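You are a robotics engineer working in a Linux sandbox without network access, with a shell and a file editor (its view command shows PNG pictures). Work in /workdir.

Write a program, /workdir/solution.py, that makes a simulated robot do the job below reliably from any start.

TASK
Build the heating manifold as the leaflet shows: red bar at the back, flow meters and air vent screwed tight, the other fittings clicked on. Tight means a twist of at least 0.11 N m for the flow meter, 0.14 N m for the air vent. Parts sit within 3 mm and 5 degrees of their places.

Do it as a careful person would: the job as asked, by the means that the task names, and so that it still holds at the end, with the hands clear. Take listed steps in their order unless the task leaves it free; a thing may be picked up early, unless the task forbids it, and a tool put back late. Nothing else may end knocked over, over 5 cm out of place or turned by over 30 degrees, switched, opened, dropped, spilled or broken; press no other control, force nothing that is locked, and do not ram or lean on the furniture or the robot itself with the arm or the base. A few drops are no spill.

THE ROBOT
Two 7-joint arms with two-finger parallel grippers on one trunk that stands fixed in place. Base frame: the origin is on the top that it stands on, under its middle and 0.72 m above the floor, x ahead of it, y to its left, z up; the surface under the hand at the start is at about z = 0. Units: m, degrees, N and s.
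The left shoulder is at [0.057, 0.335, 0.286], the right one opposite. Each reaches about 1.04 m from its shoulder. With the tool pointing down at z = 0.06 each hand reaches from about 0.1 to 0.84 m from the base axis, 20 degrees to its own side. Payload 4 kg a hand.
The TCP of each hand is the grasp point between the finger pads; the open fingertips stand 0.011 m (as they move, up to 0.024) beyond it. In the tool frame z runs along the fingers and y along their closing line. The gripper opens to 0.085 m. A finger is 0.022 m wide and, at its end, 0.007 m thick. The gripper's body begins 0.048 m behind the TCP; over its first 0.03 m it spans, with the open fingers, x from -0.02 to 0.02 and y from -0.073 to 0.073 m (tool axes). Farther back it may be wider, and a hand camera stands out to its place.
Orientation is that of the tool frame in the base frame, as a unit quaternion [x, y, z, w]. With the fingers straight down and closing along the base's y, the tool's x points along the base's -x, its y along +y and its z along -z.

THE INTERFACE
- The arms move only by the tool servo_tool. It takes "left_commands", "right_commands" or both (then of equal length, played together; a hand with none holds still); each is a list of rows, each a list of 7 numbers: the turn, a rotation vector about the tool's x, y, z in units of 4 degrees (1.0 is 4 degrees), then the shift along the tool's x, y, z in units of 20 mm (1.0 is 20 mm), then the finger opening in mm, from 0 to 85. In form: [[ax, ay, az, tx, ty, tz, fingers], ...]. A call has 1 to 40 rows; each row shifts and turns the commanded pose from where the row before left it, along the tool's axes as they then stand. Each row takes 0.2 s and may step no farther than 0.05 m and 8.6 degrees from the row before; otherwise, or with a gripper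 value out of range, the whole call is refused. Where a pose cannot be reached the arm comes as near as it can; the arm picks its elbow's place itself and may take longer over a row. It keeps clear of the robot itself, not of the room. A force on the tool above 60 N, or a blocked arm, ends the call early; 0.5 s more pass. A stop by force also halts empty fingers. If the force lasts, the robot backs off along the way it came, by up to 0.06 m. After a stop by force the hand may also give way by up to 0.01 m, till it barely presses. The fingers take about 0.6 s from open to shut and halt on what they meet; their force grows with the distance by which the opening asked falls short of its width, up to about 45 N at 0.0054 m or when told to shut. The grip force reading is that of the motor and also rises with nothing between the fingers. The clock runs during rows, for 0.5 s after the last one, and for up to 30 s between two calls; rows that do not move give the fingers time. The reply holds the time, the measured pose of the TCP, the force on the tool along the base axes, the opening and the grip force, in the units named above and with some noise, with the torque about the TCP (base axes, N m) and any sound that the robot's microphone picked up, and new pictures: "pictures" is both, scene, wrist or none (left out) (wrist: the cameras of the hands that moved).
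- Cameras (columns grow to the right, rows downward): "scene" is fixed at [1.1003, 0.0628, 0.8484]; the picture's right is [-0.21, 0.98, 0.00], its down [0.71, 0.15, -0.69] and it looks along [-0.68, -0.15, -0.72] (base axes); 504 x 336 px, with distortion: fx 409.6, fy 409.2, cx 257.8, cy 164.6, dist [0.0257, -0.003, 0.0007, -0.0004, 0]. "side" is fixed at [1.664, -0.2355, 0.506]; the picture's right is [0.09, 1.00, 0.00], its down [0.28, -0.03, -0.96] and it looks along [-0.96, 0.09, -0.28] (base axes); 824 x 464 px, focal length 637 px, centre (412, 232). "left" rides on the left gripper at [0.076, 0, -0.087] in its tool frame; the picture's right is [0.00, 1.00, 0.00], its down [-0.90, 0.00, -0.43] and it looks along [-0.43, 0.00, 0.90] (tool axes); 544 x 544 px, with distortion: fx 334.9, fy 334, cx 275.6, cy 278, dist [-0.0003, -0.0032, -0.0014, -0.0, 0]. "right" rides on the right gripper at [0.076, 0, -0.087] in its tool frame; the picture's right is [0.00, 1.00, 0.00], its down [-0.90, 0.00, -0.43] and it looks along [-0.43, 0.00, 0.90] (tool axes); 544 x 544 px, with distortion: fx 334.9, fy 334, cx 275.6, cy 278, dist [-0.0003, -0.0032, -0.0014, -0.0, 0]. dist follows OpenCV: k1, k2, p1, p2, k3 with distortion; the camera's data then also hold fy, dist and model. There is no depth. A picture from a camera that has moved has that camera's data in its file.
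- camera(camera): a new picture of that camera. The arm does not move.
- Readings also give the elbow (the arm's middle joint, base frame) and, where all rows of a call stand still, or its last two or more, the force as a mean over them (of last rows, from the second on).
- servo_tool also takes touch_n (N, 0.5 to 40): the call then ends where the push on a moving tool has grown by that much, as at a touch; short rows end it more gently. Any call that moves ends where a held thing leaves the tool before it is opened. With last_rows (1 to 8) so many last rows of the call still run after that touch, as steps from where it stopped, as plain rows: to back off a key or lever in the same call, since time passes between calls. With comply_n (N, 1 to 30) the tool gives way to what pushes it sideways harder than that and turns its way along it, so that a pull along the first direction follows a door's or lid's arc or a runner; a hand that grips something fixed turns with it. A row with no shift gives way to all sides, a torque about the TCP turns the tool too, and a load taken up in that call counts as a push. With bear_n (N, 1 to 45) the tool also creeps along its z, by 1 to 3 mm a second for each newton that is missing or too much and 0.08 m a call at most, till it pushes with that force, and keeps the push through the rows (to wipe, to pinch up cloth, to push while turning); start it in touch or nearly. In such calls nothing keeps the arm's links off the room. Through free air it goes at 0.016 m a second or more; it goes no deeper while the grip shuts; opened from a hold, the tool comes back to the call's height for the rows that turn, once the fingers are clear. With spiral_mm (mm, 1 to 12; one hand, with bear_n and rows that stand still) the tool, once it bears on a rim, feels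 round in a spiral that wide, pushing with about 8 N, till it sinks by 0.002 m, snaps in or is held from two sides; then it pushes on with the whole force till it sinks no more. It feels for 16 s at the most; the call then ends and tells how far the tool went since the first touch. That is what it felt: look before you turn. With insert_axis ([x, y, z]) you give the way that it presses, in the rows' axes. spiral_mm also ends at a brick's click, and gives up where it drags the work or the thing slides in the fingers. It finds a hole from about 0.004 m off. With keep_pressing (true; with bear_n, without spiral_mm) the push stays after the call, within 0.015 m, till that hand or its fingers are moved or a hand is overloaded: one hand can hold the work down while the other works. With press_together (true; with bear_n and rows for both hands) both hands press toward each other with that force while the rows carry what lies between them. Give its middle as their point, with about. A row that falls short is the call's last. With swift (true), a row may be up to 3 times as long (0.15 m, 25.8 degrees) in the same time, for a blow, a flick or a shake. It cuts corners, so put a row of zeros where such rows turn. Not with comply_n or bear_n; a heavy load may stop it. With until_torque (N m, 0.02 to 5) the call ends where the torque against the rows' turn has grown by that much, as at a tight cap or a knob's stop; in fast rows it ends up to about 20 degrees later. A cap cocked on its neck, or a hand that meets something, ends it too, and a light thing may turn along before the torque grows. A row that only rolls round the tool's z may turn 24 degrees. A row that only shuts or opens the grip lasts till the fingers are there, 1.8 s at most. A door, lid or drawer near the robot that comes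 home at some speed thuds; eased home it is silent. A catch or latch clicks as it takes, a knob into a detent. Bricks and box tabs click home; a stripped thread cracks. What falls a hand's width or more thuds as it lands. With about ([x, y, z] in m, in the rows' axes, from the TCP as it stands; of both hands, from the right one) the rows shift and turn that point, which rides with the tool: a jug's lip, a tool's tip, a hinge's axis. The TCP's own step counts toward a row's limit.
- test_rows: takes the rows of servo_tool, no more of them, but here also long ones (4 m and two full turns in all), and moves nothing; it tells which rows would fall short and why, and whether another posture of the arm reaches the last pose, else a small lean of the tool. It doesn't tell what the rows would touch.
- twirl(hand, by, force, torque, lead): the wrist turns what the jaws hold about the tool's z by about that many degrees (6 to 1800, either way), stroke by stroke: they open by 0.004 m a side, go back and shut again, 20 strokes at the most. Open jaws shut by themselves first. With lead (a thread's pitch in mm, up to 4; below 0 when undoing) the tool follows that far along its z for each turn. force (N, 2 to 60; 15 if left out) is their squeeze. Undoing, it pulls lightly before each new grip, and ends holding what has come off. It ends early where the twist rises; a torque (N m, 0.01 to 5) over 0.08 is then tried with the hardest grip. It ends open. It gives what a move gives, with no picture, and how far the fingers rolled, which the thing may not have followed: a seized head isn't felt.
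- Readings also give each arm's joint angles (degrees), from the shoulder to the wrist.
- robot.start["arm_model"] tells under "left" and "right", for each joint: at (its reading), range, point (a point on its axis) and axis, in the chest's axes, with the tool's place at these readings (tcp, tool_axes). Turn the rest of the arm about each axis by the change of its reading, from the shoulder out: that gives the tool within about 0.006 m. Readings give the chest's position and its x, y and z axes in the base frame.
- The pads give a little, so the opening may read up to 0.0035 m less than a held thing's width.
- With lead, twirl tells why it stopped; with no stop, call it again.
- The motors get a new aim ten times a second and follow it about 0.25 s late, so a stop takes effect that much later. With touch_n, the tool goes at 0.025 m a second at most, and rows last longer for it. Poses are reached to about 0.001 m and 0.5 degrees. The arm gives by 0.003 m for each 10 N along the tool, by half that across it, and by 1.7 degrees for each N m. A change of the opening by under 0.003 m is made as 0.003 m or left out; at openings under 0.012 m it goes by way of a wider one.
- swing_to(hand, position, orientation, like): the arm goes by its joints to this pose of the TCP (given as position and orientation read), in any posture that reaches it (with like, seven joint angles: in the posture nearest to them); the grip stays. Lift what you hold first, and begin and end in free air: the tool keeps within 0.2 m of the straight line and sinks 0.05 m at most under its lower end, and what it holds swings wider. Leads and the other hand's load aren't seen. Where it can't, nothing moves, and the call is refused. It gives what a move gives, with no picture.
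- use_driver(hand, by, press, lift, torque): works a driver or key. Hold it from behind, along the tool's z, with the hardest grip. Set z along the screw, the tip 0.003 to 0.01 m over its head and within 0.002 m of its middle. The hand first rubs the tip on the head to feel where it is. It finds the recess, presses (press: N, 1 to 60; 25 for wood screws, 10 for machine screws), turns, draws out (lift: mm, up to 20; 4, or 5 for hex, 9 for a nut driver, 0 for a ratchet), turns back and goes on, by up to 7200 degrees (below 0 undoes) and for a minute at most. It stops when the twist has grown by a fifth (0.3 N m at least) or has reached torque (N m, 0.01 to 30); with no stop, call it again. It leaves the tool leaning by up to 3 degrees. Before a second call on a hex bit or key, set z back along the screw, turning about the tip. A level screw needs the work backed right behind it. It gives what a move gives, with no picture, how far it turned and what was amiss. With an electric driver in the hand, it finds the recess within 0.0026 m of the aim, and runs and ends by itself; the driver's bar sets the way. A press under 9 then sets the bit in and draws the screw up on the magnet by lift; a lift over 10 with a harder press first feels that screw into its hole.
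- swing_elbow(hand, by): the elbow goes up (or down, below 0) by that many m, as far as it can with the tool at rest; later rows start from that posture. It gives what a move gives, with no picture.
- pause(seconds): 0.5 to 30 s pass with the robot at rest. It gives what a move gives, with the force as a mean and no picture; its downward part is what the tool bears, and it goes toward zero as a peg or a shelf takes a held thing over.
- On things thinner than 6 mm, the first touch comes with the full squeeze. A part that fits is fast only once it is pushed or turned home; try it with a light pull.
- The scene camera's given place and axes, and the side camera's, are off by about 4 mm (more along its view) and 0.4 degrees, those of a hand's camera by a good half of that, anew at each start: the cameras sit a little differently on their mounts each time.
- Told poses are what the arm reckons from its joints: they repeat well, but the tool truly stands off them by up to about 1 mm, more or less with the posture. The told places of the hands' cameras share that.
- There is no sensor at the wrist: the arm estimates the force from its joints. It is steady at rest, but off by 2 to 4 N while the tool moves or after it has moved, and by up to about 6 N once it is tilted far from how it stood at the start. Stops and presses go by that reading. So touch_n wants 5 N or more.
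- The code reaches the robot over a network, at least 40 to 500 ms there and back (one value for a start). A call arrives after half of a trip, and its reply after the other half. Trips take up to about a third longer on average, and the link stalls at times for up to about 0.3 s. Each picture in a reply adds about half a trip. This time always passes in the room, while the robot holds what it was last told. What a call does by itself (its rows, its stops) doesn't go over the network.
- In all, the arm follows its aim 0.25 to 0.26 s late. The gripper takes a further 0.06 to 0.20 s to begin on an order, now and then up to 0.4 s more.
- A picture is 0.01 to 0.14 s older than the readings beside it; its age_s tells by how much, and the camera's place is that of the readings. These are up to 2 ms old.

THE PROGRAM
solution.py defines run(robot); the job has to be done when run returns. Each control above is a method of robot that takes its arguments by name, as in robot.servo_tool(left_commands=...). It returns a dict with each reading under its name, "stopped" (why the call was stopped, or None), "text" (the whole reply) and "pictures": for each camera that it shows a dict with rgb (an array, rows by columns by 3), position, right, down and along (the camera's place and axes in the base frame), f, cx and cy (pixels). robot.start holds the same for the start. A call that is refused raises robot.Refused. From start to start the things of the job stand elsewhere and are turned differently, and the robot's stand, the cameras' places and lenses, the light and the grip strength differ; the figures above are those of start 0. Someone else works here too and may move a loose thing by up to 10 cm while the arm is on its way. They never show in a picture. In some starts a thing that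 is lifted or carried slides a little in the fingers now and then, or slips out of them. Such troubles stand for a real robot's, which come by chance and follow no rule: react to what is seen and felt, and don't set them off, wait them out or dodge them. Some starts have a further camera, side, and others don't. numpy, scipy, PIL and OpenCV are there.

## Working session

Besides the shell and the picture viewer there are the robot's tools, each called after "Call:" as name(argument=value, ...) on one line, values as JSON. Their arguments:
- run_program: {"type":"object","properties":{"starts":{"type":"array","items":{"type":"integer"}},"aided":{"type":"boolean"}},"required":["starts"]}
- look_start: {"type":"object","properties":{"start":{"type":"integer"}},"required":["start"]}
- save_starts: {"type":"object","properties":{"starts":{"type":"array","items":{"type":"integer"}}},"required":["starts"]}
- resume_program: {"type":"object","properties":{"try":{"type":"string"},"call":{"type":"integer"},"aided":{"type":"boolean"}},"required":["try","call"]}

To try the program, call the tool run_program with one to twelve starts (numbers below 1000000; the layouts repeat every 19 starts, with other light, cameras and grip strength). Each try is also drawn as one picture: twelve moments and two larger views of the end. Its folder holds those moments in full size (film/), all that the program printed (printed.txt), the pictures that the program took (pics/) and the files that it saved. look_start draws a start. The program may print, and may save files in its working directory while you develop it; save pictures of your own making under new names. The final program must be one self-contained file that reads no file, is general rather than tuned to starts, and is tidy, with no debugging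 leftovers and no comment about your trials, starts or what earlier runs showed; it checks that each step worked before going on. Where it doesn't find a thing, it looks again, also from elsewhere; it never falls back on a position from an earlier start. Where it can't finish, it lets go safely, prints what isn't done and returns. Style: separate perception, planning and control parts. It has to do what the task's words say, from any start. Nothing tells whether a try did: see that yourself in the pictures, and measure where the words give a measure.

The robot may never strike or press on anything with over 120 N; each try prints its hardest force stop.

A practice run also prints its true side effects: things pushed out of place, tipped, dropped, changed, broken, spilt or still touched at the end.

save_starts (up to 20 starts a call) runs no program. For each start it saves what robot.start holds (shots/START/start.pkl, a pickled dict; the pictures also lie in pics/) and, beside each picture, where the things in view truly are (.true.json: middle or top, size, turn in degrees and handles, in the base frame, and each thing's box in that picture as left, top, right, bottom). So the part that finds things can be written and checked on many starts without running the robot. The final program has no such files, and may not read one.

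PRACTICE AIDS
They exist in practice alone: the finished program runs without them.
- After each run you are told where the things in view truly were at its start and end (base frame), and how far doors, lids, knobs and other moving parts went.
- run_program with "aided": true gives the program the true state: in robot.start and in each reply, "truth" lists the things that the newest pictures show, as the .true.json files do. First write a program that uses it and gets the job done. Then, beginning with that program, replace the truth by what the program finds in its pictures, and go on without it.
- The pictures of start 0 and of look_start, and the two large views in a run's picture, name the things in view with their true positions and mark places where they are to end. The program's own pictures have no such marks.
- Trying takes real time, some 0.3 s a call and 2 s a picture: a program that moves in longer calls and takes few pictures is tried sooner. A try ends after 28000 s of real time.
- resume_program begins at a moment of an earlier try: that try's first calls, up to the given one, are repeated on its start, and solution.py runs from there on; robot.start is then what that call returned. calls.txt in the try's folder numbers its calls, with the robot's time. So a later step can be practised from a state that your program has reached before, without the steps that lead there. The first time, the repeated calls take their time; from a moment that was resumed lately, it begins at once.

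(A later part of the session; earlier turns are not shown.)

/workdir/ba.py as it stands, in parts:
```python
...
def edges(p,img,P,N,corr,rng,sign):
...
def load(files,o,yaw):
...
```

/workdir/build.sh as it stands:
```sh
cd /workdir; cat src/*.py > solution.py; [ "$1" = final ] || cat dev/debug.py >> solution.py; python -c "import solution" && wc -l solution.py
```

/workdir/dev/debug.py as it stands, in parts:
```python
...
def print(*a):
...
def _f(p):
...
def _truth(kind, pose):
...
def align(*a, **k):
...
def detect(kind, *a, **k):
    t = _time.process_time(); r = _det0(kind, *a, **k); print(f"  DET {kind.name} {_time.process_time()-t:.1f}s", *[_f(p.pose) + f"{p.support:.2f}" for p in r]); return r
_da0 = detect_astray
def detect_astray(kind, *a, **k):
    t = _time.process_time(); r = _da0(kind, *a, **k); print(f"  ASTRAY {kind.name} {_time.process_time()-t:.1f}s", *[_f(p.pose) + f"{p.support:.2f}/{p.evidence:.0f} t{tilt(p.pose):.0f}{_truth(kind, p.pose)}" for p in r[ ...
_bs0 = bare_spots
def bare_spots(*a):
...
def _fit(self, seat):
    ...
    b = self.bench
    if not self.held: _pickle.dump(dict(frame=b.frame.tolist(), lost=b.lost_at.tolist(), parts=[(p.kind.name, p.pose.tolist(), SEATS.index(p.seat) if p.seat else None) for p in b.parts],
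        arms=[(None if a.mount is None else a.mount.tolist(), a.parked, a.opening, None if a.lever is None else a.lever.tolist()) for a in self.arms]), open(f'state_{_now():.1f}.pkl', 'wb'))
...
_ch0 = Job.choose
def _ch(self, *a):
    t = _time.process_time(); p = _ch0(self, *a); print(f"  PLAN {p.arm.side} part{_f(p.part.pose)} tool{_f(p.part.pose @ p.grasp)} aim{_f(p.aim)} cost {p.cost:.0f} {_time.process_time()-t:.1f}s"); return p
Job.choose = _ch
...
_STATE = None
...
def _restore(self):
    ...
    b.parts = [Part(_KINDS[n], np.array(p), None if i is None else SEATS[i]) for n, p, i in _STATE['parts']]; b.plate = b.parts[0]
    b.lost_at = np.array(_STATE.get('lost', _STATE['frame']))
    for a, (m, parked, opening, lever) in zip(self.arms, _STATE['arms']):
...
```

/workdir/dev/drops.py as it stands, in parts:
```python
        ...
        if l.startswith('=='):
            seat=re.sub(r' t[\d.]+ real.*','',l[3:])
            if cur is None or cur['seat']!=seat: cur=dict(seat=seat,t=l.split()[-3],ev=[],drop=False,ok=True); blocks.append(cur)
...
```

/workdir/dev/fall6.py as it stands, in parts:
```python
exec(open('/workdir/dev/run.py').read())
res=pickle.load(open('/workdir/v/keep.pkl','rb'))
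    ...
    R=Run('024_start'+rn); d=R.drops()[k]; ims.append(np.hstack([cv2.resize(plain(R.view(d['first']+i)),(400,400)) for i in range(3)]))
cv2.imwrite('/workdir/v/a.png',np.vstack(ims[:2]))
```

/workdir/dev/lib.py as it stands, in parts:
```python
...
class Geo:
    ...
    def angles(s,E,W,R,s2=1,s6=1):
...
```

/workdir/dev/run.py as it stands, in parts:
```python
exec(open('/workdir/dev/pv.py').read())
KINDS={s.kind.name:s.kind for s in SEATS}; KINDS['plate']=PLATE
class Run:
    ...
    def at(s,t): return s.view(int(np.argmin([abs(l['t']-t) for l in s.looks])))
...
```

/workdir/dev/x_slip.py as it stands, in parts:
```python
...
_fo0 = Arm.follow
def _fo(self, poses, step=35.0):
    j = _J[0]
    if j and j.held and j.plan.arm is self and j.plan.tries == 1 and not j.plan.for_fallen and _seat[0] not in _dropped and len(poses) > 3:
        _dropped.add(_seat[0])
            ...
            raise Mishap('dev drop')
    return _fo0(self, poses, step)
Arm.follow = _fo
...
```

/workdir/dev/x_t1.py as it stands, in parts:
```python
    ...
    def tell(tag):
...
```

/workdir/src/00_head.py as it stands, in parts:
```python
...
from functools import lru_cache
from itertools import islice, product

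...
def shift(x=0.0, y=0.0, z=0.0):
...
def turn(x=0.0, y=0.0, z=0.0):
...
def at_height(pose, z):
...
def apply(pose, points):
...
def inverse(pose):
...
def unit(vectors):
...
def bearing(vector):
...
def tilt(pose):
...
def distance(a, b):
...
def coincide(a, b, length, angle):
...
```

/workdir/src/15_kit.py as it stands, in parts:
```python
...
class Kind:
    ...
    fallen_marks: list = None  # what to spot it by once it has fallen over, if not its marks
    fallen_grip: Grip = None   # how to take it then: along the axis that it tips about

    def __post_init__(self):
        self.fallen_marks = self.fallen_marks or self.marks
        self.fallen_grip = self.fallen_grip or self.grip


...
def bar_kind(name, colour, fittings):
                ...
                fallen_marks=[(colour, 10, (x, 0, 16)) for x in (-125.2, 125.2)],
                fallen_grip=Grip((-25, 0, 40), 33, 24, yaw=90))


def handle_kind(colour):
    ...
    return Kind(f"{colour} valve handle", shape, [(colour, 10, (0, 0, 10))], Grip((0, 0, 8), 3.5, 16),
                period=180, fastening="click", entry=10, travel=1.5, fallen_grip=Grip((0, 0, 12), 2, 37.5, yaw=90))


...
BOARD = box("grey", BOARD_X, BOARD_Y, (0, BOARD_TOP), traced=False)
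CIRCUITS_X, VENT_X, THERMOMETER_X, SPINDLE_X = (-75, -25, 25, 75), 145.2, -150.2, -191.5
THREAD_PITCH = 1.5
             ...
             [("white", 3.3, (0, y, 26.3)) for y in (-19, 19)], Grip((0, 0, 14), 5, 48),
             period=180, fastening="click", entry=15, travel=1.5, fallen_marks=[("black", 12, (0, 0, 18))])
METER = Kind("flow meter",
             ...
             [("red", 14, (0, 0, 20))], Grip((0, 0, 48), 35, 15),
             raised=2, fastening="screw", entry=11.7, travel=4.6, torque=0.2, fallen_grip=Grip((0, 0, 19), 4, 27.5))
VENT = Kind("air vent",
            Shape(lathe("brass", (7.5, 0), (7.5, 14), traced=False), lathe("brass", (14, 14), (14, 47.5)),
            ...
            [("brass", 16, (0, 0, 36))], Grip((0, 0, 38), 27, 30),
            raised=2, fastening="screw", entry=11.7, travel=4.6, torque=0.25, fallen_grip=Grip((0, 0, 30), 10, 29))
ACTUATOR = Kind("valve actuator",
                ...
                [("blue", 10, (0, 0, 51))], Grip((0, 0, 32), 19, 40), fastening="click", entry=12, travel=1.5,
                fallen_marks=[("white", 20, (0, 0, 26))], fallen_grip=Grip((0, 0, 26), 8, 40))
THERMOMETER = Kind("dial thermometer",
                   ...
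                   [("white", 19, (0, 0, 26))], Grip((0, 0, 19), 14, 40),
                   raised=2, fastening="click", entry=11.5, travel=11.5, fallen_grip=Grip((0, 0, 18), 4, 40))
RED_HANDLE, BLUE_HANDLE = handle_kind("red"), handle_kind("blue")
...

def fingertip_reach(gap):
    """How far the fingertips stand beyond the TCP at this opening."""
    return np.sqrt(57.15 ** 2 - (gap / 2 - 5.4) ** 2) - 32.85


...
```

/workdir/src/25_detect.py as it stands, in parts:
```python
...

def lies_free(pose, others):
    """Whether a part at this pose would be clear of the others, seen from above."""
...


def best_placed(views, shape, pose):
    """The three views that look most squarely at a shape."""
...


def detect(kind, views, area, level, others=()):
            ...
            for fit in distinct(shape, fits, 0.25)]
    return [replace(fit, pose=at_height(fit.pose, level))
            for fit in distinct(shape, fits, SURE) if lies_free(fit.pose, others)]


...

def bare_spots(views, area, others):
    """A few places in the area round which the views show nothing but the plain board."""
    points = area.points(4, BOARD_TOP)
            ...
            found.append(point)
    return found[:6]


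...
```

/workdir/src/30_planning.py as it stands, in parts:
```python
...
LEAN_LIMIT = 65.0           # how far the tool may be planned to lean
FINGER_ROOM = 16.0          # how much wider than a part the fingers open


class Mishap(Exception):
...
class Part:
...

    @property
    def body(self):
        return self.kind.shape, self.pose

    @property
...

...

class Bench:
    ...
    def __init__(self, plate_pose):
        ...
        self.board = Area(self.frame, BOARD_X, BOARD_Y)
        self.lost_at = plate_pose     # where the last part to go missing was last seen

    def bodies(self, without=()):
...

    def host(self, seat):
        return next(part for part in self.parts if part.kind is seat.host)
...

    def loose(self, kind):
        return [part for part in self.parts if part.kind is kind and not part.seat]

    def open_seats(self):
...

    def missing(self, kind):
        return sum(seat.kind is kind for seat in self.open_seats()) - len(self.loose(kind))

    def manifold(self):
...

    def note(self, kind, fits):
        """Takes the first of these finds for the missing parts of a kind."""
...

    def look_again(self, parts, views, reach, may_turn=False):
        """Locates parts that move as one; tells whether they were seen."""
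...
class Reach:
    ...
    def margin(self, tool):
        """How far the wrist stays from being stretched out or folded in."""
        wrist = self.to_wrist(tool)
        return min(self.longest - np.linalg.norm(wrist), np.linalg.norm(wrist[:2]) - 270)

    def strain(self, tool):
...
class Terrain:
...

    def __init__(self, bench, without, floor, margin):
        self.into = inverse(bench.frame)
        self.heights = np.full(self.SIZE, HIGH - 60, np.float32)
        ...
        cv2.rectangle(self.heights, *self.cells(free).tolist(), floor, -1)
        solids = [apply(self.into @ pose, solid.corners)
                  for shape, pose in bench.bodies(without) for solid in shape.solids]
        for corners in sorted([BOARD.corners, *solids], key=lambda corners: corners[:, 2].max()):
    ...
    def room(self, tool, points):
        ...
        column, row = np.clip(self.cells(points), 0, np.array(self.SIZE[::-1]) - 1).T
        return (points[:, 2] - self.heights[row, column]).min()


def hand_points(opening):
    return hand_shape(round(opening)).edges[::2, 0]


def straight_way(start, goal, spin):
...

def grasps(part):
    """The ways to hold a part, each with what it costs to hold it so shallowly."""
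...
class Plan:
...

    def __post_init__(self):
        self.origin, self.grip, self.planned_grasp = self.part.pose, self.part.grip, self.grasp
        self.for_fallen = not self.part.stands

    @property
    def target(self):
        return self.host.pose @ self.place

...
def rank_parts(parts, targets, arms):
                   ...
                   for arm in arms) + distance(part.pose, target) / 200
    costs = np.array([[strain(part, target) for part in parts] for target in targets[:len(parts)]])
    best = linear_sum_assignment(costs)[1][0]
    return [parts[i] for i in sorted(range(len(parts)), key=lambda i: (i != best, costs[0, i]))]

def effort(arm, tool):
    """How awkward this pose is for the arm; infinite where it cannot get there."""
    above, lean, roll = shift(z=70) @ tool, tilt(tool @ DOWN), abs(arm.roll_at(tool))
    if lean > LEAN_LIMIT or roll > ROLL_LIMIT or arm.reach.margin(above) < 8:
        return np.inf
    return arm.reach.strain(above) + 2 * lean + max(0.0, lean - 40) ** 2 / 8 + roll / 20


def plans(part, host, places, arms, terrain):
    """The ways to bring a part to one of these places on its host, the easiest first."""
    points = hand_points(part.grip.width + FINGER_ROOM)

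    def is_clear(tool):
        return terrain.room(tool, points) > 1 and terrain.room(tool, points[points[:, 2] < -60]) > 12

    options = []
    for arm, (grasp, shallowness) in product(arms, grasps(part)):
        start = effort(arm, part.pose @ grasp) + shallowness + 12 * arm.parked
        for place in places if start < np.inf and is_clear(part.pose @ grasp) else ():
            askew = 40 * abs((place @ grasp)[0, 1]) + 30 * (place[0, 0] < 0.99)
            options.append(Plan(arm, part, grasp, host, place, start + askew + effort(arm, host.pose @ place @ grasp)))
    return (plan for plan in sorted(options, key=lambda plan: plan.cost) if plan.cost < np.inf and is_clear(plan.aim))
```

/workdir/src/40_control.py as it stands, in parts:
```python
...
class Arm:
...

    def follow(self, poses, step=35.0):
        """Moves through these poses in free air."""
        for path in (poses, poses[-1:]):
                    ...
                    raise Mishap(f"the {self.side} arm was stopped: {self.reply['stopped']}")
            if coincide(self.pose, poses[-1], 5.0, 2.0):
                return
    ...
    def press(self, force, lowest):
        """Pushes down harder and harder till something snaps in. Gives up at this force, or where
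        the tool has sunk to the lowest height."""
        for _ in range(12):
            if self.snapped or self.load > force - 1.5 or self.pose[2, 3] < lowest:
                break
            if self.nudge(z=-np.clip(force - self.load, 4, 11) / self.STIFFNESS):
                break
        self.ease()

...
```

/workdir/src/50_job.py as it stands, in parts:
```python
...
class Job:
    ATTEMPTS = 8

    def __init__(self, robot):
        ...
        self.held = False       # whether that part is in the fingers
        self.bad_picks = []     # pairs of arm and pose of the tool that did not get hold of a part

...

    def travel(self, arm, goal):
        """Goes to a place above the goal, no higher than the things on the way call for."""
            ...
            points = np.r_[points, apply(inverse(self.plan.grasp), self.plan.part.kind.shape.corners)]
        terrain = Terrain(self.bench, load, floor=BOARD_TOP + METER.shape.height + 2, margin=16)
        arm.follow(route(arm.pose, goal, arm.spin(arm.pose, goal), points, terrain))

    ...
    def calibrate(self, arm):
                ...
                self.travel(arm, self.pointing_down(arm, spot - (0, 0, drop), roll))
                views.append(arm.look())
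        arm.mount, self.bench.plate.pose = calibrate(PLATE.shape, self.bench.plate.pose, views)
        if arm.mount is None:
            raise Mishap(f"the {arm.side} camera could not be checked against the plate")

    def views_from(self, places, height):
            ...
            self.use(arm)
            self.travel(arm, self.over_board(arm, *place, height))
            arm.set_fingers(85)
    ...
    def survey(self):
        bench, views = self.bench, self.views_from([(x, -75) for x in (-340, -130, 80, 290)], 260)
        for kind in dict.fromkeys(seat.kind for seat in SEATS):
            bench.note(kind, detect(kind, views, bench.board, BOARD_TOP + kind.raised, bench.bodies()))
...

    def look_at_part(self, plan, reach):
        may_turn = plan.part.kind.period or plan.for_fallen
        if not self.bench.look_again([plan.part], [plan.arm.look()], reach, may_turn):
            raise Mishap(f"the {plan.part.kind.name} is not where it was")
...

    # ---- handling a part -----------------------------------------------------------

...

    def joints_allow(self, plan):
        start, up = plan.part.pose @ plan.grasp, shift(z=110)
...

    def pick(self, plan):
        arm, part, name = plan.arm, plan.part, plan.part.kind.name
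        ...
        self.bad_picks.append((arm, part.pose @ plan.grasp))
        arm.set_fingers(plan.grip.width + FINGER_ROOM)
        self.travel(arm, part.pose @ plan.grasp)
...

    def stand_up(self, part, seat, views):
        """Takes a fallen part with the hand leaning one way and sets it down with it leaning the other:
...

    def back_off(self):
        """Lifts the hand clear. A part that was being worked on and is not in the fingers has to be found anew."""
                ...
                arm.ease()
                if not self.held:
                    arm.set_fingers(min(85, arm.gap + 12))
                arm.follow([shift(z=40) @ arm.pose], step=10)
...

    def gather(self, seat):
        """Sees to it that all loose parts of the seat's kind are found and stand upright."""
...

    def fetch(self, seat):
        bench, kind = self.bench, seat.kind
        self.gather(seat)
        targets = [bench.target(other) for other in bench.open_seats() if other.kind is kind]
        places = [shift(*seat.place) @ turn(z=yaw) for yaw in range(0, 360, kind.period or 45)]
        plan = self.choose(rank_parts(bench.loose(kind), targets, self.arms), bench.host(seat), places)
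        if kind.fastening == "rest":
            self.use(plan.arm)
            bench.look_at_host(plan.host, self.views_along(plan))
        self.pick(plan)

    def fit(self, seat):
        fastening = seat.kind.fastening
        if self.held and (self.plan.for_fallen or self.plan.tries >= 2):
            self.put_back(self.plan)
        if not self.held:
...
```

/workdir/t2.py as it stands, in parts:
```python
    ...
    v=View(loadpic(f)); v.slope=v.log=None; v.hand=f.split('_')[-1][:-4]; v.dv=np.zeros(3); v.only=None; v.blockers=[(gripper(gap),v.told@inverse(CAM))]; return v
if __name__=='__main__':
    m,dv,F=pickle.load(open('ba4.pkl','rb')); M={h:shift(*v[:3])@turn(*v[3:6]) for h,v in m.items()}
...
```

```bash
cd /workdir && cat dev/pv.py; cat > /tmp/a.py <<'E'
exec(open('/workdir/dev/run.py').read())
R=Run('027_start22'); F=R.F
P=[p for n,p,i in pickle.load(open(sorted(glob.glob('/workdir/runs/027_start22/state_490*.pkl'))[0],'rb'))['parts']][0]; P=np.array(P); F=at_height(P,0)
def ortho(v,z,xs,ys,s=3):
    x,y=np.meshgrid(np.arange(*xs,1/s),np.arange(ys[1],ys[0],-1/s)); px,_=v.project(apply(F,np.stack([x,y,0*x+z],-1)))
    im=np.clip(v.sample(v.rgb,px),0,255).astype(np.uint8)[...,::-1].copy()
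    for gx in range(int(np.ceil(xs[0]/20)*20),xs[1],20): cv2.line(im,(int((gx-xs[0])*s),0),(int((gx-xs[0])*s),12),(0,0,255)); cv2.putText(im,str(gx),(int((gx-xs[0])*s)-12,24),0,0.35,(0,0,255))
    for gy in range(int(np.ceil(ys[0]/20)*20),ys[1],20): cv2.line(im,(0,int((ys[1]-gy)*s)),(12,int((ys[1]-gy)*s)),(0,0,255)); cv2.putText(im,str(gy),(14,int((ys[1]-gy)*s)+4),0,0.35,(0,0,255))
    return im
a=ortho(R.at(624),32,(170,390),(-160,80),2.5)
b=np.vstack([ortho(R.at(t),44,(-150,150),(-230,-110),2.5) for t in (590,599)])
cv2.imwrite('/workdir/v/a.png',np.hstack([a,b]))
E
python /tmp/a.py
```

```text
import sys,json,pickle,glob,os,time
sys.path.insert(0,'/workdir')
from sheet import sheet
for f in sorted(glob.glob('/workdir/src/*.py')): exec(compile(open(f).read(),f,'exec'))
np.set_printoptions(precision=2,suppress=True,linewidth=170)
def loadpic(path):
    d=json.load(open(path.replace('.png','.json'))); d['rgb']=cv2.imread(path)[:,:,::-1].copy(); return d
def draw(view,items,s=2,others=()):
    im=cv2.resize((255*(view.rgb.clip(0,255)[:,:,::-1]/255)**0.8).astype(np.uint8),None,fx=s,fy=s,interpolation=cv2.INTER_CUBIC)
    for shape,pose in items:
        pts,n,c=outline(shape,pose,view,[o for o in list(items)+list(others) if o[1] is not pose])
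        if not len(pts): continue
        off=measure_edges(view,pts,n,c,2)[0]
        for p,o in zip(view.project(pts)[0],off):
            cv2.circle(im,tuple(((p+.5)*s*4-2).astype(int)),4,(0,255,0) if abs(o)<1 else (255,0,255),-1,cv2.LINE_AA,2)
    return im
CAM=pose_of((76,0,-87),np.array([[0,1,0],[-0.9032,0,-0.4293],[-0.4293,0,0.9032]]).T)
def board_of(n):
    t=[t for t in json.load(open(f'/workdir/shots/{n}/pics/000_scene.true.json'))['things'] if t['name']=='flow bar'][0]
    return shift(t['centre'][0]*1000,t['centre'][1]*1000,0)@turn(z=t['yaw'])@shift(32.2,128)
def V(run,n,M=np.eye(4),gap=85):
    p=loadpic(f'/workdir/runs/{run}/pics/{n}.png'); v=View(p,M); v.tool=v.told@inverse(CAM); v.blockers=[(hand_shape(gap),v.tool)]; return v
```

View /workdir/v/a.png

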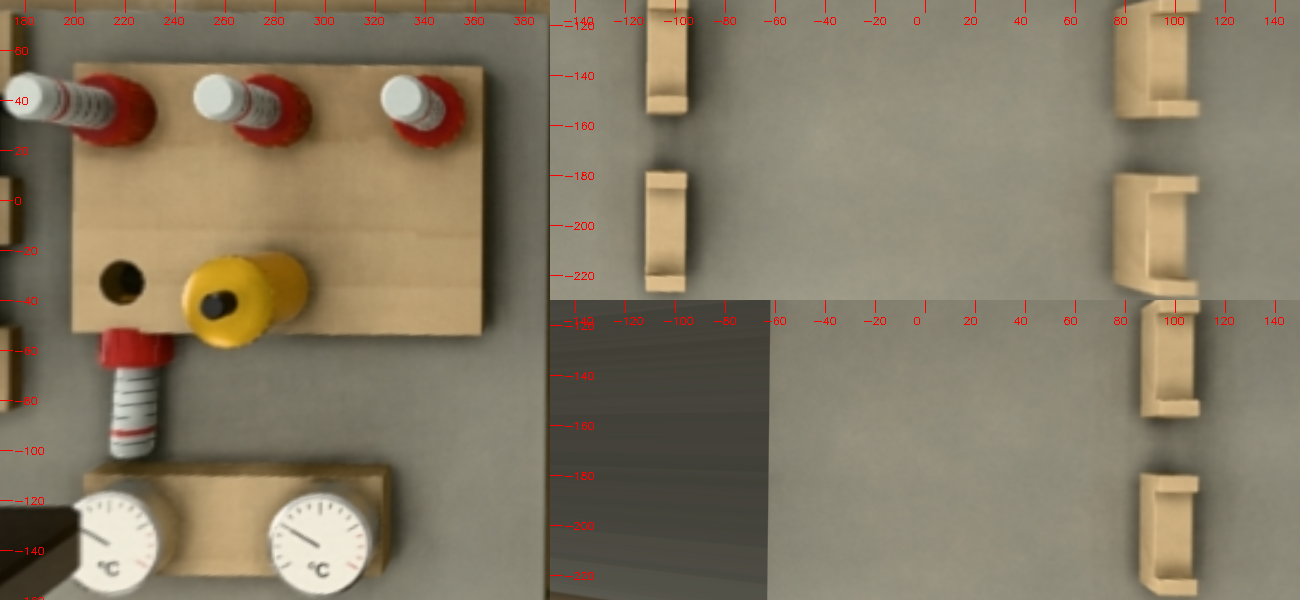

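```bash
cd /workdir && cp -r src src_027 && python - <<'E'
def edit(p,*pairs):
    s=open(p).read()
    for a,b in pairs:
        assert s.count(a)==1,(p,a,s.count(a))
        s=s.replace(a,b)
    open(p,'w').write(s)
def between(p,a,b,new):
    s=open(p).read(); i=s.index(a); j=s.index(b,i) if b else len(s); open(p,'w').write(s[:i]+new+s[j:])

edit('src/15_kit.py',
('''    fallen_grip: Grip = None   # how to take it then: along the axis that it tips about
''','''    spare_grips: list = None   # how to take it only to move it; the first closes along the axis that it tips about
'''),
('''        self.fallen_grip = self.fallen_grip or self.grip
''',''''''),
('fallen_grip=Grip((-25, 0, 40), 33, 24, yaw=90))','spare_grips=[Grip((-25, 0, 40), 33, 24, yaw=90)])'),
('''entry=10, travel=1.5, fallen_grip=Grip((0, 0, 12), 2, 37.5, yaw=90))''','''entry=10, travel=1.5,
                spare_grips=[Grip((0, 0, 12), 2, 37.5, yaw=90), Grip((0, 0, 8), 2, 16)])'''),
('''fallen_marks=[("black", 12, (0, 0, 18))])''','''fallen_marks=[("black", 12, (0, 0, 18))],
             spare_grips=[Grip((0, 0, 14), 2, 48), Grip((0, 0, 22), 10, 17, yaw=90)])'''),
('''torque=0.2, fallen_grip=Grip((0, 0, 19), 4, 27.5))''','''torque=0.2,
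             spare_grips=[Grip((0, 0, 46), 30, 15), Grip((0, 0, 19), 4, 27.5)])'''),
('fallen_grip=Grip((0, 0, 30), 10, 29))','spare_grips=[Grip((0, 0, 34), 10, 29)])'),
('fallen_grip=Grip((0, 0, 26), 8, 40))','spare_grips=[Grip((0, 0, 28), 8, 40)])'),
('''entry=11.5, travel=11.5, fallen_grip=Grip((0, 0, 18), 4, 40))''','''entry=11.5, travel=11.5, spare_grips=[Grip((0, 0, 18), 4, 40)])'''),
('''CIRCUITS_X, VENT_X, THERMOMETER_X''','''CRADLE = Shape(*[box("grey", around(x, 9), (-24, 24), (-18, 10)) for x in (-102, 102)])     # in the frame of its bar
RACK_TOP, RACK_RIM = 32.0, 20.0                # how high a rack is, and how far it extends round its holes
CIRCUITS_X, VENT_X, THERMOMETER_X'''),
('''    def __post_init__(self):
        self.fallen_marks = self.fallen_marks or self.marks
''','''    def __post_init__(self):
        self.fallen_marks = self.fallen_marks or self.marks

    @property
    def hinge(self):
        return turn(z=self.spare_grips[0].yaw)[:3, 1]
'''),
('''

def fingertip_reach''','''KINDS = list(dict.fromkeys(seat.kind for seat in SEATS))


def fingertip_reach'''),
)

between('src/25_detect.py','def lies_free','def best_placed','')
between('src/25_detect.py','    return [replace(fit, pose=at_height(fit.pose, level))','def bare_spots','''    return [replace(fit, pose=at_height(fit.pose, level)) for fit in distinct(shape, fits, SURE)]


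def attitudes(kind, pose, views, others=()):
    """Tips and turns a part about its marks in every way, and gives the fits that explain most, the best first."""
    pivot = shift(*np.mean([place for _, _, place in kind.fallen_marks], 0))
    middle, swept = shift(*(pose @ pivot)[:3, 3]) @ turn(z=bearing(pose[:, 0])), []
    for tip in range(-165 if kind.period == 360 else 0, 181, 15):
        turns = 2 if len(kind.fallen_marks) == 2 else 24 if kind.period else 1 + int(23 * np.sin(np.radians(tip)))
        swept += [sweep(kind.shape, middle @ turn(z=360 * k / turns) @ turn(*tip * kind.hinge) @ inverse(pivot),
                        views, grid(7.5, 1.5)) for k in range(turns)]
    fits = [align(kind.shape, fit.pose, views, [5, 5, 5, 10, 10, 10], others, reaches=(5, 4, 3, 2, 2))
            for fit in sorted(swept, key=lambda fit: -fit.evidence)[:3 * len(views)]]
    return sorted(fits, key=merit, reverse=True)


def settled(kind, pose, views, others):
    """The pose without a tilt that is too slight to tell. A round part that does lean gets a level y axis."""
    shape = kind.shape
    upright = shift(*apply(pose, shape.centre)) @ turn(z=bearing(pose[:, 0])) @ shift(*-shape.centre)
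    if np.linalg.norm(apply(pose, shape.corners) - apply(upright, shape.corners), axis=1).max() < 5:
        return align(shape, upright, views, [3, 3, 3, 0, 0, 3 * bool(kind.period)], others).pose
    return pose if kind.period else pose @ turn(z=bearing(pose[2]))


def detect_fallen(kind, views, area, others):
    """Fits of parts of a kind that lie in any way in the area, on the board or on top of other things."""
    shape, rough, fits = kind.shape, [], []
    for view, level in product(views, (BOARD_TOP, BOARD_TOP + 55)):
        for pose in guesses(kind.fallen_marks, view, area, level, 6, [*others, *view.blockers]):
            pose = attitudes(kind, pose, [view])[0].pose
            depths = np.outer(np.arange(-45, 45, 1.5), unit(apply(pose, shape.centre) - view.pose[:3, 3]))
            rough.append(sweep(shape, pose, best_placed(views, shape, pose), depths))
    for start in sorted((fit for fit in distinct(shape, rough, 0.1) if is_new(shape, fit.pose, others)), key=merit)[-6:]:
        near = best_placed(views, shape, start.pose)
        fits += [replace(fit, pose=settled(kind, fit.pose, near, others))
                 for fit in attitudes(kind, start.pose, near, others) if fit.support >= CLEAR]
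    return fits


def detect_astray(kind, views, area, others):
    """Rival fits of parts of a kind, standing or fallen, the best first. In doubt, a part is taken to stand."""
    standing = [replace(fit, evidence=1.3 * fit.evidence)
                for fit in detect(kind, views, area, BOARD_TOP + kind.raised, others)]
    fits = [fit for fit in standing + detect_fallen(kind, views, area, others) if fit.evidence > 100]
    return sorted(fits, key=merit, reverse=True)


''')
edit('src/25_detect.py',('''"""A few places in the area round which''','''"""Places in the area round which'''),('return found[:6]','return found'))

P='src/30_planning.py'
edit(P,('''FINGER_ROOM = 16.0          # how much wider than a part the fingers open
''','''FINGER_ROOM = 16.0          # how much wider than a part the fingers open
TIGHT_ROOM = 7.0            # the same where other things stand close by
'''),
('''    @property
    def grip(self):
        return self.kind.grip if self.stands else self.kind.fallen_grip
''','''    @property
    def shows_its_turn(self):
        return bool(self.kind.period) or not self.stands
'''),
('''        self.lost_at = plate_pose     # where the last part to go missing was last seen
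''','''        self.holders = []             # the bodies of the racks and cradles
        self.lost_at = plate_pose     # where the last part to go missing was last seen
'''),
('''    def host(self, seat):''','''    def terrain(self, without, floor, margin):
        return Terrain(self.frame, self.bodies(without) + self.holders, floor, margin)

    def host(self, seat):'''),
('''    def loose(self, kind):
        return [part for part in self.parts if part.kind is kind and not part.seat]
''','''    def loose(self, *kinds):
        return [part for part in self.parts if part.kind in kinds and not part.seat]
'''),
('''    def missing(self, kind):
        return sum(seat.kind is kind for seat in self.open_seats()) - len(self.loose(kind))
''','''    def missing(self):
        """The kinds of which more parts are needed than are known."""
        needed = [seat.kind for seat in self.open_seats()]
        return [kind for kind in KINDS if needed.count(kind) > len(self.loose(kind))]

    def neighbours(self, parts):
        """The other loose parts close to these, the nearest first."""
        def gap(other):
            return min((distance(other.pose, part.pose) for part in parts), default=np.inf)
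        return sorted((other for other in self.loose(*KINDS) if 0 < gap(other) < 120), key=gap)
'''))
between(P,'    def note(self, kind, fits):','    def look_again','''    def could_rest(self, shape, pose):
        """Whether a part at this pose would be neither in the board, nor inside other parts, nor in the air."""
        points = np.r_[shape.corners, shape.edges[:, 0]]
        return (Terrain(self.frame, [], floor=0, margin=0).room(pose, points) > -5
                and Terrain(self.frame, self.bodies(), floor=0, margin=0).room(pose, [shape.corners.mean(0)]) > 0
                and self.terrain([], floor=0, margin=4).room(pose, points) < 12)

    def note(self, kind, fits):
        """Takes the first of these finds that make sense for the missing parts of a kind."""
        for fit in fits:
            if (kind in self.missing() and is_new(kind.shape, fit.pose, self.bodies())
                    and self.could_rest(kind.shape, fit.pose)):
                self.parts.append(Part(kind, fit.pose))

    def note_holders(self):
        """Takes the racks and cradles to be where their parts now stand."""
        self.holders = [(CRADLE, bar.pose) for bar in self.loose(FLOW_BAR, RETURN_BAR)]
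        for parts in filter(None, (self.loose(METER, VENT), self.loose(THERMOMETER))):
            holes = apply(inverse(self.frame), [part.pose[:3, 3] for part in parts])
            xs, ys, _ = zip(holes.min(0) - RACK_RIM, holes.max(0) + RACK_RIM)
            self.holders.append((Shape(box("grey", xs, ys, (BOARD_TOP, RACK_TOP))), self.frame))

    def forget(self, part):
        self.parts.remove(part)
        self.lost_at = part.pose

    def check_loose(self, views):
        """Forgets the loose parts that these views ought to show and do not."""
        for part in self.loose(*KINDS):
            near = best_placed(views, *part.body)
            in_view = sum(len(outline(*part.body, view, self.bodies([part]))[0]) for view in near) > 100
            if in_view and not self.look_again([part], near, reach=4, may_turn=part.shows_its_turn):
                self.forget(part)

''')
edit(P,('''        """How far the wrist stays from being stretched out or folded in."""
        wrist = self.to_wrist(tool)
        return min(self.longest - np.linalg.norm(wrist), np.linalg.norm(wrist[:2]) - 270)
''','''        """How far the wrist stays from being stretched out, folded in, or up against the other shoulder."""
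        wrist = self.to_wrist(tool)
        from_other = np.hypot(wrist[0], wrist[1] + 2 * self.shoulder[1])
        return min(self.longest - np.linalg.norm(wrist), np.linalg.norm(wrist[:2]) - 270, 2 * (from_other - 165))
'''),
('''    def __init__(self, bench, without, floor, margin):
        self.into = inverse(bench.frame)''','''    def __init__(self, frame, bodies, floor, margin):
        self.into = inverse(frame)'''),
('''        solids = [apply(self.into @ pose, solid.corners)
                  for shape, pose in bench.bodies(without) for solid in shape.solids]''','''        solids = [apply(self.into @ pose, solid.corners) for shape, pose in bodies for solid in shape.solids]'''),
('''        return (points[:, 2] - self.heights[row, column]).min()
''','''        return (points[:, 2] - self.heights[row, column]).min()

    def admits(self, tool, opening):
        """Whether the hand fits there, with more to spare for its body than for its fingers."""
        points = hand_points(opening)
        return self.room(tool, points) > 1 and self.room(tool, points[points[:, 2] < -60]) > 12
'''))
between(P,'def grasps(part):','    @property\n    def target(self):','''def grasps(part, final):
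    """The ways to hold a part, to fit it or only to move it: the grip, the opening to come with,
    the tool in the part's frame, and what it costs to come so narrowly and hold it so shallowly."""
    grips = [part.kind.grip] if final else part.kind.spare_grips
    yaws = range(0, 360, 180 if part.shows_its_turn else 45)
    leans = (0, 12, -12, 20, -20, 28, -28, 36, -36) if part.stands else range(-180, 180, 5)
    depths = {np.inf: 0} if final else {11: 0, 8: 15, 5: 30, 2: 45, -1: 70}
    for grip, yaw, lean, depth in product(grips, yaws, leans, depths):
        for room, cost in ((FINGER_ROOM, 0), (TIGHT_ROOM, 40)):
            yield grip, grip.width + room, grasp_of(grip, yaw, lean, depth), cost + depths[depth]


def resting_poses(kind, spots, tips):
    """Ways to set a part down on these spots, tipped by one of these angles."""
    for spot, yaw, tip in product(spots, range(0, 360, 30), tips):
        pose = turn(z=yaw) @ turn(*tip * kind.hinge)
        yield shift(*spot) @ shift(z=-apply(pose, kind.shape.corners)[:, 2].min()) @ pose


@dataclass
class Plan:
    arm: "Arm"
    part: Part
    grip: Grip
    opening: float          # of the fingers as they come down over the part
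    grasp: np.ndarray       # the tool in the part's frame, as last seen
    host: Part
    place: np.ndarray       # the part in its host's frame, as it is to end
    final: bool             # whether it is to be fitted there, and not only left there
    cost: float
    tries: int = 0          # how often the part has been brought to its place in this grasp

    def __post_init__(self):
        self.origin, self.planned_grasp = self.part.pose, self.grasp

''')
between(P,'def effort(arm, tool):',None,'''def effort(arm, tool):
    """How awkward this pose is for the arm; infinite where it cannot get there."""
    lean = 180 - tilt(tool)
    if lean > LEAN_LIMIT:
        return np.inf
    above, roll = shift(z=70) @ tool, abs(arm.roll_at(tool))
    if roll > ROLL_LIMIT or arm.reach.margin(above) < 8:
        return np.inf
    return arm.reach.strain(above) + 2 * lean + max(0.0, lean - 40) ** 2 / 8 + roll / 20


def plans(bench, arms, part, host, places, final):
    """The ways to bring a part to one of these places on its host, the easiest first."""
    under_part = apply(part.pose, part.kind.shape.corners)[:, 2].min()
    at_start, at_end = (bench.terrain([part], floor, margin=2) for floor in (under_part, 0))
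    options = []
    for (grip, opening, grasp, cost), arm in product(grasps(part, final), arms):
        start = effort(arm, part.pose @ grasp) + cost + 12 * arm.parked
        for place in places if start < np.inf and at_start.admits(part.pose @ grasp, opening) else ():
            askew = 40 * abs((place @ grasp)[0, 1]) + 30 * (place[0, 0] < 0.99)
            total = start + askew + effort(arm, host.pose @ place @ grasp)
            if total < np.inf:
                options.append(Plan(arm, part, grip, opening, grasp, host, place, final, total))
    options.sort(key=lambda plan: plan.cost)
    return (plan for plan in options if at_end.admits(plan.aim, plan.grip.width + FINGER_ROOM))


''')

edit('src/40_control.py',
('''    def follow(self, poses, step=35.0):
        """Moves through these poses in free air."""''','''    def follow(self, poses, step=35.0, exactly=True):
        """Moves through these poses in free air."""'''),
('''            if coincide(self.pose, poses[-1], 5.0, 2.0):''','''            if not exactly or coincide(self.pose, poses[-1], 5.0, 2.0):'''),
('''        """Pushes down harder and harder till something snaps in. Gives up at this force, or where
        the tool has sunk to the lowest height."""
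        for _ in range(12):
            if self.snapped or self.load > force - 1.5 or self.pose[2, 3] < lowest:
                break
''','''        """Pushes down harder and harder till something snaps in. Gives up at this force, or where
        the tool has sunk to the lowest height or slides off to one side."""
        start = self.pose
        for _ in range(12):
            astray = self.pose[2, 3] < lowest or np.linalg.norm((self.pose - start)[:2, 3]) > 4
            if self.snapped or astray or self.load > force - 1.5:
                break
'''))

J='src/50_job.py'
edit(J,
('''    ATTEMPTS = 8
''','''    ATTEMPTS = 8            # at one step
    MOVES = 6               # of parts that have fallen or are in the way, in one attempt
'''),
('''        self.bad_picks = []''','''        self.views = []         # of the board, from the latest times that it was looked over
        self.bad_picks = []'''),
('''    def travel(self, arm, goal):''','''    def travel(self, arm, goal, exactly=True):'''),
('''        terrain = Terrain(self.bench, load, floor=BOARD_TOP + METER.shape.height + 2, margin=16)
        arm.follow(route(arm.pose, goal, arm.spin(arm.pose, goal), points, terrain))''','''        terrain = self.bench.terrain(load, floor=BOARD_TOP + METER.shape.height + 2, margin=16)
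        arm.follow(route(arm.pose, goal, arm.spin(arm.pose, goal), points, terrain), exactly=exactly)'''),
('''self.travel(arm, self.over_board(arm, *place, height))''','''self.travel(arm, self.over_board(arm, *place, height), exactly=False)'''),
('''            views.append(arm.look())
        return views

    def views_along''','''            views.append(arm.look())
        self.views = (self.views + views)[-16:]
        return views

    def views_along'''),
('''        may_turn = plan.part.kind.period or plan.for_fallen
        if not self.bench.look_again([plan.part], [plan.arm.look()], reach, may_turn):''','''        if not self.bench.look_again([plan.part], [plan.arm.look()], reach, plan.part.shows_its_turn):'''),
('''arm.set_fingers(plan.grip.width + FINGER_ROOM)''','''arm.set_fingers(plan.opening)'''),
('''                if not self.held:
                    arm.set_fingers(min(85, arm.gap + 12))''','''                if not self.held and arm.opening == 0:
                    arm.set_fingers(arm.gap + TIGHT_ROOM)'''),
('''(self.plan.for_fallen or self.plan.tries >= 2)''','''(not self.plan.final or self.plan.tries >= 2)'''),
)
between(J,'        for kind in dict.fromkeys(seat.kind for seat in SEATS):','    def look_at_part','''        for kind in bench.missing():
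            bench.note(kind, detect(kind, views, bench.board, BOARD_TOP + kind.raised, bench.bodies()))
        bench.note_holders()

    def search(self):
        """Looks for the missing parts: round where one was last seen, then all over the board and beside it."""
        bench, views = self.bench, []
        x, y, _ = apply(inverse(bench.frame), bench.lost_at[:3, 3])
        near = [(np.clip(x, -400, 320) + along, np.clip(y, -190, 30)) for along in (-70, 0, 70)]
        everywhere = list(product(range(-400, 350, 120), (-170, 0)))
        area = Area(bench.frame, np.add(BOARD_X, (-120, 120)), np.add(BOARD_Y, (-60, 80)))
        for places, least in ((near, 0.58), (everywhere, SURE)):
            if not bench.missing():
                return
            views += self.views_from(places, 230)
            bench.check_loose(views)
            for kind in bench.missing():
                fits = detect_astray(kind, views, area, bench.bodies())
                bench.note(kind, [fit for fit in fits if fit.support >= least])

''')
between(J,'    # ---- handling a part','    def joints_allow','''    # ---- choosing what to do -------------------------------------------------------

    def choose(self, part, host, places, final):
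        """The easiest plan that brings the part to one of these places and has not failed before, or None."""
        untried = (plan for plan in plans(self.bench, self.arms, part, host, places, final) if not any(
            arm is plan.arm and coincide(tool, part.pose @ plan.grasp, 6, 10) for arm, tool in self.bad_picks))
        return next((plan for plan in islice(untried, 100) if final or self.joints_allow(plan)), None)

''')
edit(J,('''    def pick(self, plan):''','''    def fitting_plans(self, seat):
        bench, kind = self.bench, seat.kind
        targets = [bench.target(other) for other in bench.open_seats() if other.kind is kind]
        places = [shift(*seat.place) @ turn(z=yaw) for yaw in range(0, 360, kind.period or 45)]
        for part in rank_parts([part for part in bench.loose(kind) if part.stands], targets, self.arms):
            yield self.choose(part, bench.host(seat), places, final=True)

    def moving_plans(self, parts, wanted):
        """A bar goes to its saddles. Any other part goes to a bare spot away from the wanted parts: upright,
        for which the hand takes it leaning one way and sets it down leaning the other, or else on its side."""
        bench, plate = self.bench, self.bench.plate
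        for part in parts:
            if part.kind.fastening == "rest":
                places = [shift(*seat.place) for seat in SEATS if seat.kind is part.kind]
                yield self.choose(part, plate, places, final=False)
                continue
            spots = [spot for spot in bare_spots(self.views, bench.board, bench.bodies())
                     if all(distance(shift(*spot), other.pose) > 120 for other in wanted)][:6]
            for tips in [(0,)] if part.stands else [(0,), (90, -90)]:
                places = [inverse(plate.pose) @ pose for pose in resting_poses(part.kind, spots, tips)]
                yield self.choose(part, plate, places, final=False)

    def next_plan(self, seat):
        """Stands up what has fallen, or else brings a part to the seat, or else makes room round such a part."""
        bench, wanted = self.bench, self.bench.loose(seat.kind)
        fallen = [part for part in bench.loose(*KINDS) if not part.stands]
        cramped = [part for part in wanted + bench.neighbours(wanted) if part.stands]
        choices = chain(self.moving_plans(fallen, []), self.fitting_plans(seat), self.moving_plans(cramped, wanted))
        for plan in filter(None, choices):
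            return plan
        self.bad_picks.clear()
        raise Mishap(f"the {seat.kind.name} {'cannot be reached' if wanted else 'is nowhere to be seen'}")

    # ---- handling a part -----------------------------------------------------------

    def pick(self, plan):'''))
between(J,'    def stand_up(','    def back_off','')
between(J,'    def gather(self, seat):','    def fit(self, seat):','''    def fetch(self, seat):
        """Picks up a part for the seat, after moving whatever has to be moved first."""
        for _ in range(self.MOVES):
            self.search()
            plan = self.next_plan(seat)
            if plan.part.kind.fastening == "rest":
                self.use(plan.arm)
                self.bench.look_at_host(plan.host, self.views_along(plan))
            self.pick(plan)
            if plan.final:
                return
            self.put_down(plan)
        raise Mishap(f"the {seat.kind.name} is still not ready to be fitted")

''')
edit('src/00_head.py',('from itertools import islice, product','from itertools import chain, islice, product'))
edit(P,('''    costs = np.array([[strain(part, target) for part in parts] for target in targets[:len(parts)]])
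''','''    if len(parts) < 2:
        return parts
    costs = np.array([[strain(part, target) for part in parts] for target in targets[:len(parts)]])
'''))

edit('dev/debug.py',
('''def _ch(self, *a):
    t = _time.process_time(); p = _ch0(self, *a); print(f"  PLAN {p.arm.side} part{_f(p.part.pose)}''','''def _ch(self, *a, **k):
    t = _time.process_time(); p = _ch0(self, *a, **k)
    if p is None: print(f"  NOPLAN {a[0].kind.name} {_f(a[0].pose)} t{tilt(a[0].pose):.0f} {len(a[2])} places {k} {_time.process_time()-t:.1f}s"); return p
    print(f"  PLAN {'fit' if p.final else 'move'} {p.part.kind.name} t{tilt(p.part.pose):.0f}>{tilt(p.target):.0f} w{p.grip.width}/{p.opening} {p.arm.side} part{_f(p.part.pose)}'''),
('''lost=b.lost_at.tolist(), ''','''lost=b.lost_at.tolist(), holders=[([s.corners.tolist() for s in sh.solids], p.tolist()) for sh, p in b.holders], '''),
('''    b.lost_at = np.array(''','''    b.holders = [(Shape(*[Solid('grey', c) for c in cs]), np.array(p)) for cs, p in _STATE.get('holders', [])]
    b.lost_at = np.array('''),
("for p in r]); return r\n_cal0","for p in r[:8]], len(r)); return r\n_cal0"),
('''_bs0 = bare_spots''','''_nt0 = Bench.note
def _nt(self, kind, fits):
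    n = len(self.parts); _nt0(self, kind, fits)
    if self.holders:
        for p in self.parts[n:]: print(f"  NOTE {kind.name} {_f(p.pose)} t{tilt(p.pose):.0f}{_truth(kind, p.pose)}")
Bench.note = _nt
_bs0 = bare_spots'''))
edit('dev/x_slip.py',('def _fo(self, poses, step=35.0):','def _fo(self, poses, step=35.0, **kw):'),('not j.plan.for_fallen','j.plan.final'),('return _fo0(self, poses, step)','return _fo0(self, poses, step, **kw)'))
E
sh build.sh; awk 'length>120{print FILENAME": "FNR}' src/*.py; grep -n "fallen_grip\|for_fallen\|best_attitude\|part.grip" src/*.py; ls shots | head -30
```

```text
1735 solution.py
src/25_detect.py: 114
0
1
10
12
13
14
15
16
17
18
2
3
4
5
6
7
8
9
```

```bash
cd /workdir && python - <<'E'
p='src/25_detect.py'; s=open(p).read()
a='''    for start in sorted((fit for fit in distinct(shape, rough, 0.1) if is_new(shape, fit.pose, others)), key=merit)[-6:]:
'''
b='''    rough = [fit for fit in distinct(shape, rough, 0.1) if is_new(shape, fit.pose, others)]
    for start in sorted(rough, key=merit)[-6:]:
'''
assert a in s; open(p,'w').write(s.replace(a,b))
E
cat > dev/plansim.py <<'E'
exec(open('/workdir/dev/run.py').read().replace("KINDS={s.kind.name:s.kind for s in SEATS}; KINDS['plate']=PLATE","KN={s.kind.name:s.kind for s in SEATS}; KN['plate']=PLATE"))
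import re
class Fake:
    Refused=RuntimeError
    def __init__(s,n): s.start=pickle.load(open(f'/workdir/shots/{n%19}/start.pkl','rb')); s.start.setdefault('text','')
Arm.can_visit=lambda s,stops: True
def load(run,t):
    fs={float(os.path.basename(f)[6:-4]):f for f in glob.glob(f'/workdir/runs/{run}/state_*.pkl')}
    job=Job(Fake(int(run.split('start')[1])))
    def bench(f):
        S=pickle.load(open(f,'rb')); b=Bench(np.array(S['frame'])); b.parts=[Part(KN[n],np.array(p),None if i is None else SEATS[i]) for n,p,i in S['parts']]; b.plate=b.parts[0]; return b
    b0=bench(fs[min(fs)]); b0.note_holders()
    t=max(k for k in fs if k<=t); job.bench=bench(fs[t]); job.bench.holders=b0.holders
    R=Run(run); idx=[i for i,l in enumerate(R.looks) if l['t']<t and l['pose'][2,3]>225 and l['gap']>80][-16:]
    job.views=[R.view(i) for i in idx]
    return job
def simulate(job,kind,log):
    b=job.bench
    for step in range(14):
        seats=[s for s in b.open_seats() if s.kind is kind]
        if not seats or not b.loose(kind): return True
        t=time.process_time()
        try: p=job.next_plan(seats[0])
        except Mishap as m: log.append(f'STUCK({time.process_time()-t:.0f}s)'); return False
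        log.append(f"{'fit' if p.final else 'move'}:{p.part.kind.name.split()[-1]}"+(f"[t{tilt(p.part.pose):.0f}>{tilt(p.target):.0f} w{p.grip.width:.0f}+{p.opening-p.grip.width:.0f} L{180-tilt(p.part.pose@p.grasp):.0f}/{180-tilt(p.aim):.0f} c{p.cost:.0f} {time.process_time()-t:.0f}s]" if not p.final or p.cost>130 else ''))
        p.part.pose=p.target
        if p.final: p.part.seat=seats[0]
        elif not p.part.stands and p.part.kind is METER:
            q=p.part.pose@turn(y=10*np.sign(-p.part.pose[2,0])); p.part.pose=shift(z=BOARD_TOP-apply(q,METER.shape.corners)[:,2].min())@q
    return False
if __name__=='__main__':
    cases=[]
    for f in sorted(glob.glob('/workdir/runs/027_*/log.txt')):
        L=open(f).read().splitlines(); seen=set()
        for i,l in enumerate(L):
            m=re.match(r'!! MISHAP the (.*) cannot be reached t(\d+)',l)
            if m:
                seat=next(x for x in reversed(L[:i]) if x.startswith('==')); key=re.sub(r' t[\d.]+ real.*','',seat)
                nxt=next((x for x in L[i:] if x.startswith('==')),None)
                if key not in seen and nxt and nxt.startswith(key): seen.add(key); cases.append((f.split('/')[-2],float(nxt.split()[-3][1:])+0.01,KN[m[1]]))
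    for n,(run,t,kind) in enumerate(cases):
        if n%2!=int(sys.argv[1]): continue
        job=load(run,t); log=[]; F=inverse(job.bench.frame)
        where=[f"({(F@p.pose)[0,3]:.0f},{(F@p.pose)[1,3]:.0f},{p.pose[2,3]:.0f})t{tilt(p.pose):.0f}" for p in job.bench.loose(kind) if not p.stands]
        ok=simulate(job,kind,log); print(run[9:],int(t),kind.name,*where,'OK' if ok else 'FAIL',*log,flush=True)
E
(timeout 570 python dev/plansim.py 0 > /tmp/p0.txt 2>&1 &) ; timeout 570 python dev/plansim.py 1 > /tmp/p1.txt 2>&1; sleep 5; cat /tmp/p0.txt /tmp/p1.txt | cut -c1-300
```

```text
19 672 bar clamp (128,-74,36)t170 FAIL fit:clamp fit:clamp move:meter[t0>0 w15+16 L0/0 c33 5s] move:thermometer[t0>0 w40+16 L0/0 c45 3s] STUCK(1s)
19 1898 flow meter (21,8,43)t100 FAIL fit:meter STUCK(1s)
19 3071 valve actuator (-14,-15,45)t89 FAIL fit:actuator fit:actuator fit:actuator STUCK(1s)
20 868 bar clamp (133,-73,36)t164 FAIL fit:clamp move:meter[t0>0 w15+16 L0/0 c34 6s] move:thermometer[t0>0 w40+16 L0/0 c44 4s] STUCK(2s)
21 1155 flow meter (286,25,53)t107 OK move:meter[t107>90 w28+16 L2/15 c78 3s] move:meter[t100>90 w28+16 L0/10 c62 4s] move:meter[t100>0 w28+16 L40/60 c315 2s] fit:meter fit:meter
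22 919 flow meter (333,18,49)t99 OK move:meter[t99>90 w28+16 L1/10 c73 1s] move:meter[t100>90 w28+16 L0/10 c63 5s] move:meter[t100>90 w28+16 L0/10 c61 4s] move:meter[t100>0 w28+16 L40/60 c342 2s] fit:meter fit:meter fit:meter fit:meter
22 1631 flow meter (333,17,50)t100 OK move:meter[t100>0 w28+16 L35/65 c433 1s] fit:meter
22 2097 valve actuator (72,3,75)t153 FAIL fit:actuator fit:actuator STUCK(1s)
24 2076 flow meter (-85,153,19)t100 FAIL fit:meter fit:meter STUCK(1s)
25 606 bar clamp (-388,-133,26)t89 OK move:clamp[t89>90 w48+16 L1/0 c38 2s] move:clamp[t90>0 w48+16 L40/50 c247 1s] fit:clamp
25 2029 valve actuator (-292,-4,69)t180 OK fit:actuator fit:actuator move:actuator[t180>90 w40+16 L40/50 c231 2s] move:actuator[t90>0 w40+16 L40/50 c201 1s] fit:actuator
27 1282 flow meter OK move:meter[t0>0 w15+7 L20/20 c235 1s] fit:meter
19 1547 bar clamp FAIL move:meter[t0>0 w15+16 L0/0 c33 5s] move:thermometer[t0>0 w40+16 L0/0 c45 3s] STUCK(1s)
19 2383 air vent (25,-22,45)t77 FAIL STUCK(2s)
20 628 bar clamp (136,-73,30)t172 FAIL fit:clamp fit:clamp fit:clamp move:meter[t0>0 w15+16 L0/0 c32 5s] move:thermometer[t0>0 w40+16 L0/0 c44 3s] STUCK(1s)
20 1326 bar clamp FAIL STUCK(1s)
22 484 bar clamp OK move:clamp[t0>0 w17+16 L0/0 c67 1s] fit:clamp
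22 1010 flow meter (172,123,18)t100 FAIL fit:meter fit:meter STUCK(1s)
22 1746 air vent (286,-67,41)t99 OK move:vent[t99>90 w29+16 L9/0 c109 1s] move:vent[t90>0 w29+16 L40/50 c275 1s] fit:vent
24 751 bar clamp FAIL move:clamp[t0>0 w17+16 L0/0 c43 2s] move:clamp[t0>0 w17+16 L0/0 c43 2s] fit:clamp STUCK(1s)
24 2898 valve actuator (-235,23,38)t89 FAIL fit:actuator STUCK(1s)
25 1557 air vent (174,-11,32)t89 FAIL STUCK(1s)
27 915 flow meter (281,33,50)t99 OK move:meter[t99>0 w15+16 L39/60 c299 1s] fit:meter fit:meter move:meter[t0>0 w15+7 L20/20 c235 1s] fit:meter
33 665 flow meter (169,-34,37)t100 OK move:meter[t100>90 w28+16 L5/5 c124 1s] move:meter[t100>0 w15+16 L45/55 c284 1s] fit:meter fit:meter fit:meter fit:meter
33 1689 valve actuator (-295,-34,38)t90 OK fit:actuator fit:actuator move:actuator[t90>0 w40+16 L25/65 c265 1s] fit:actuator
35 726 bar clamp (-173,-65,75)t167 OK move:clamp[t167>90 w48+16 L58/40 c351 1s] move:clamp[t90>0 w48+16 L40/50 c276 1s] fit:clamp
37 544 bar clamp (-137,-81,84)t167 FAIL fit:clamp fit:clamp fit:clamp STUCK(1s)
37 2205 valve actuator (-138,-2,76)t180 FAIL fit:actuator fit:actuator fit:actuator STUCK(1s)
54 750 flow meter (25,-6,42)t99 FAIL fit:meter fit:meter fit:meter STUCK(1s)
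```

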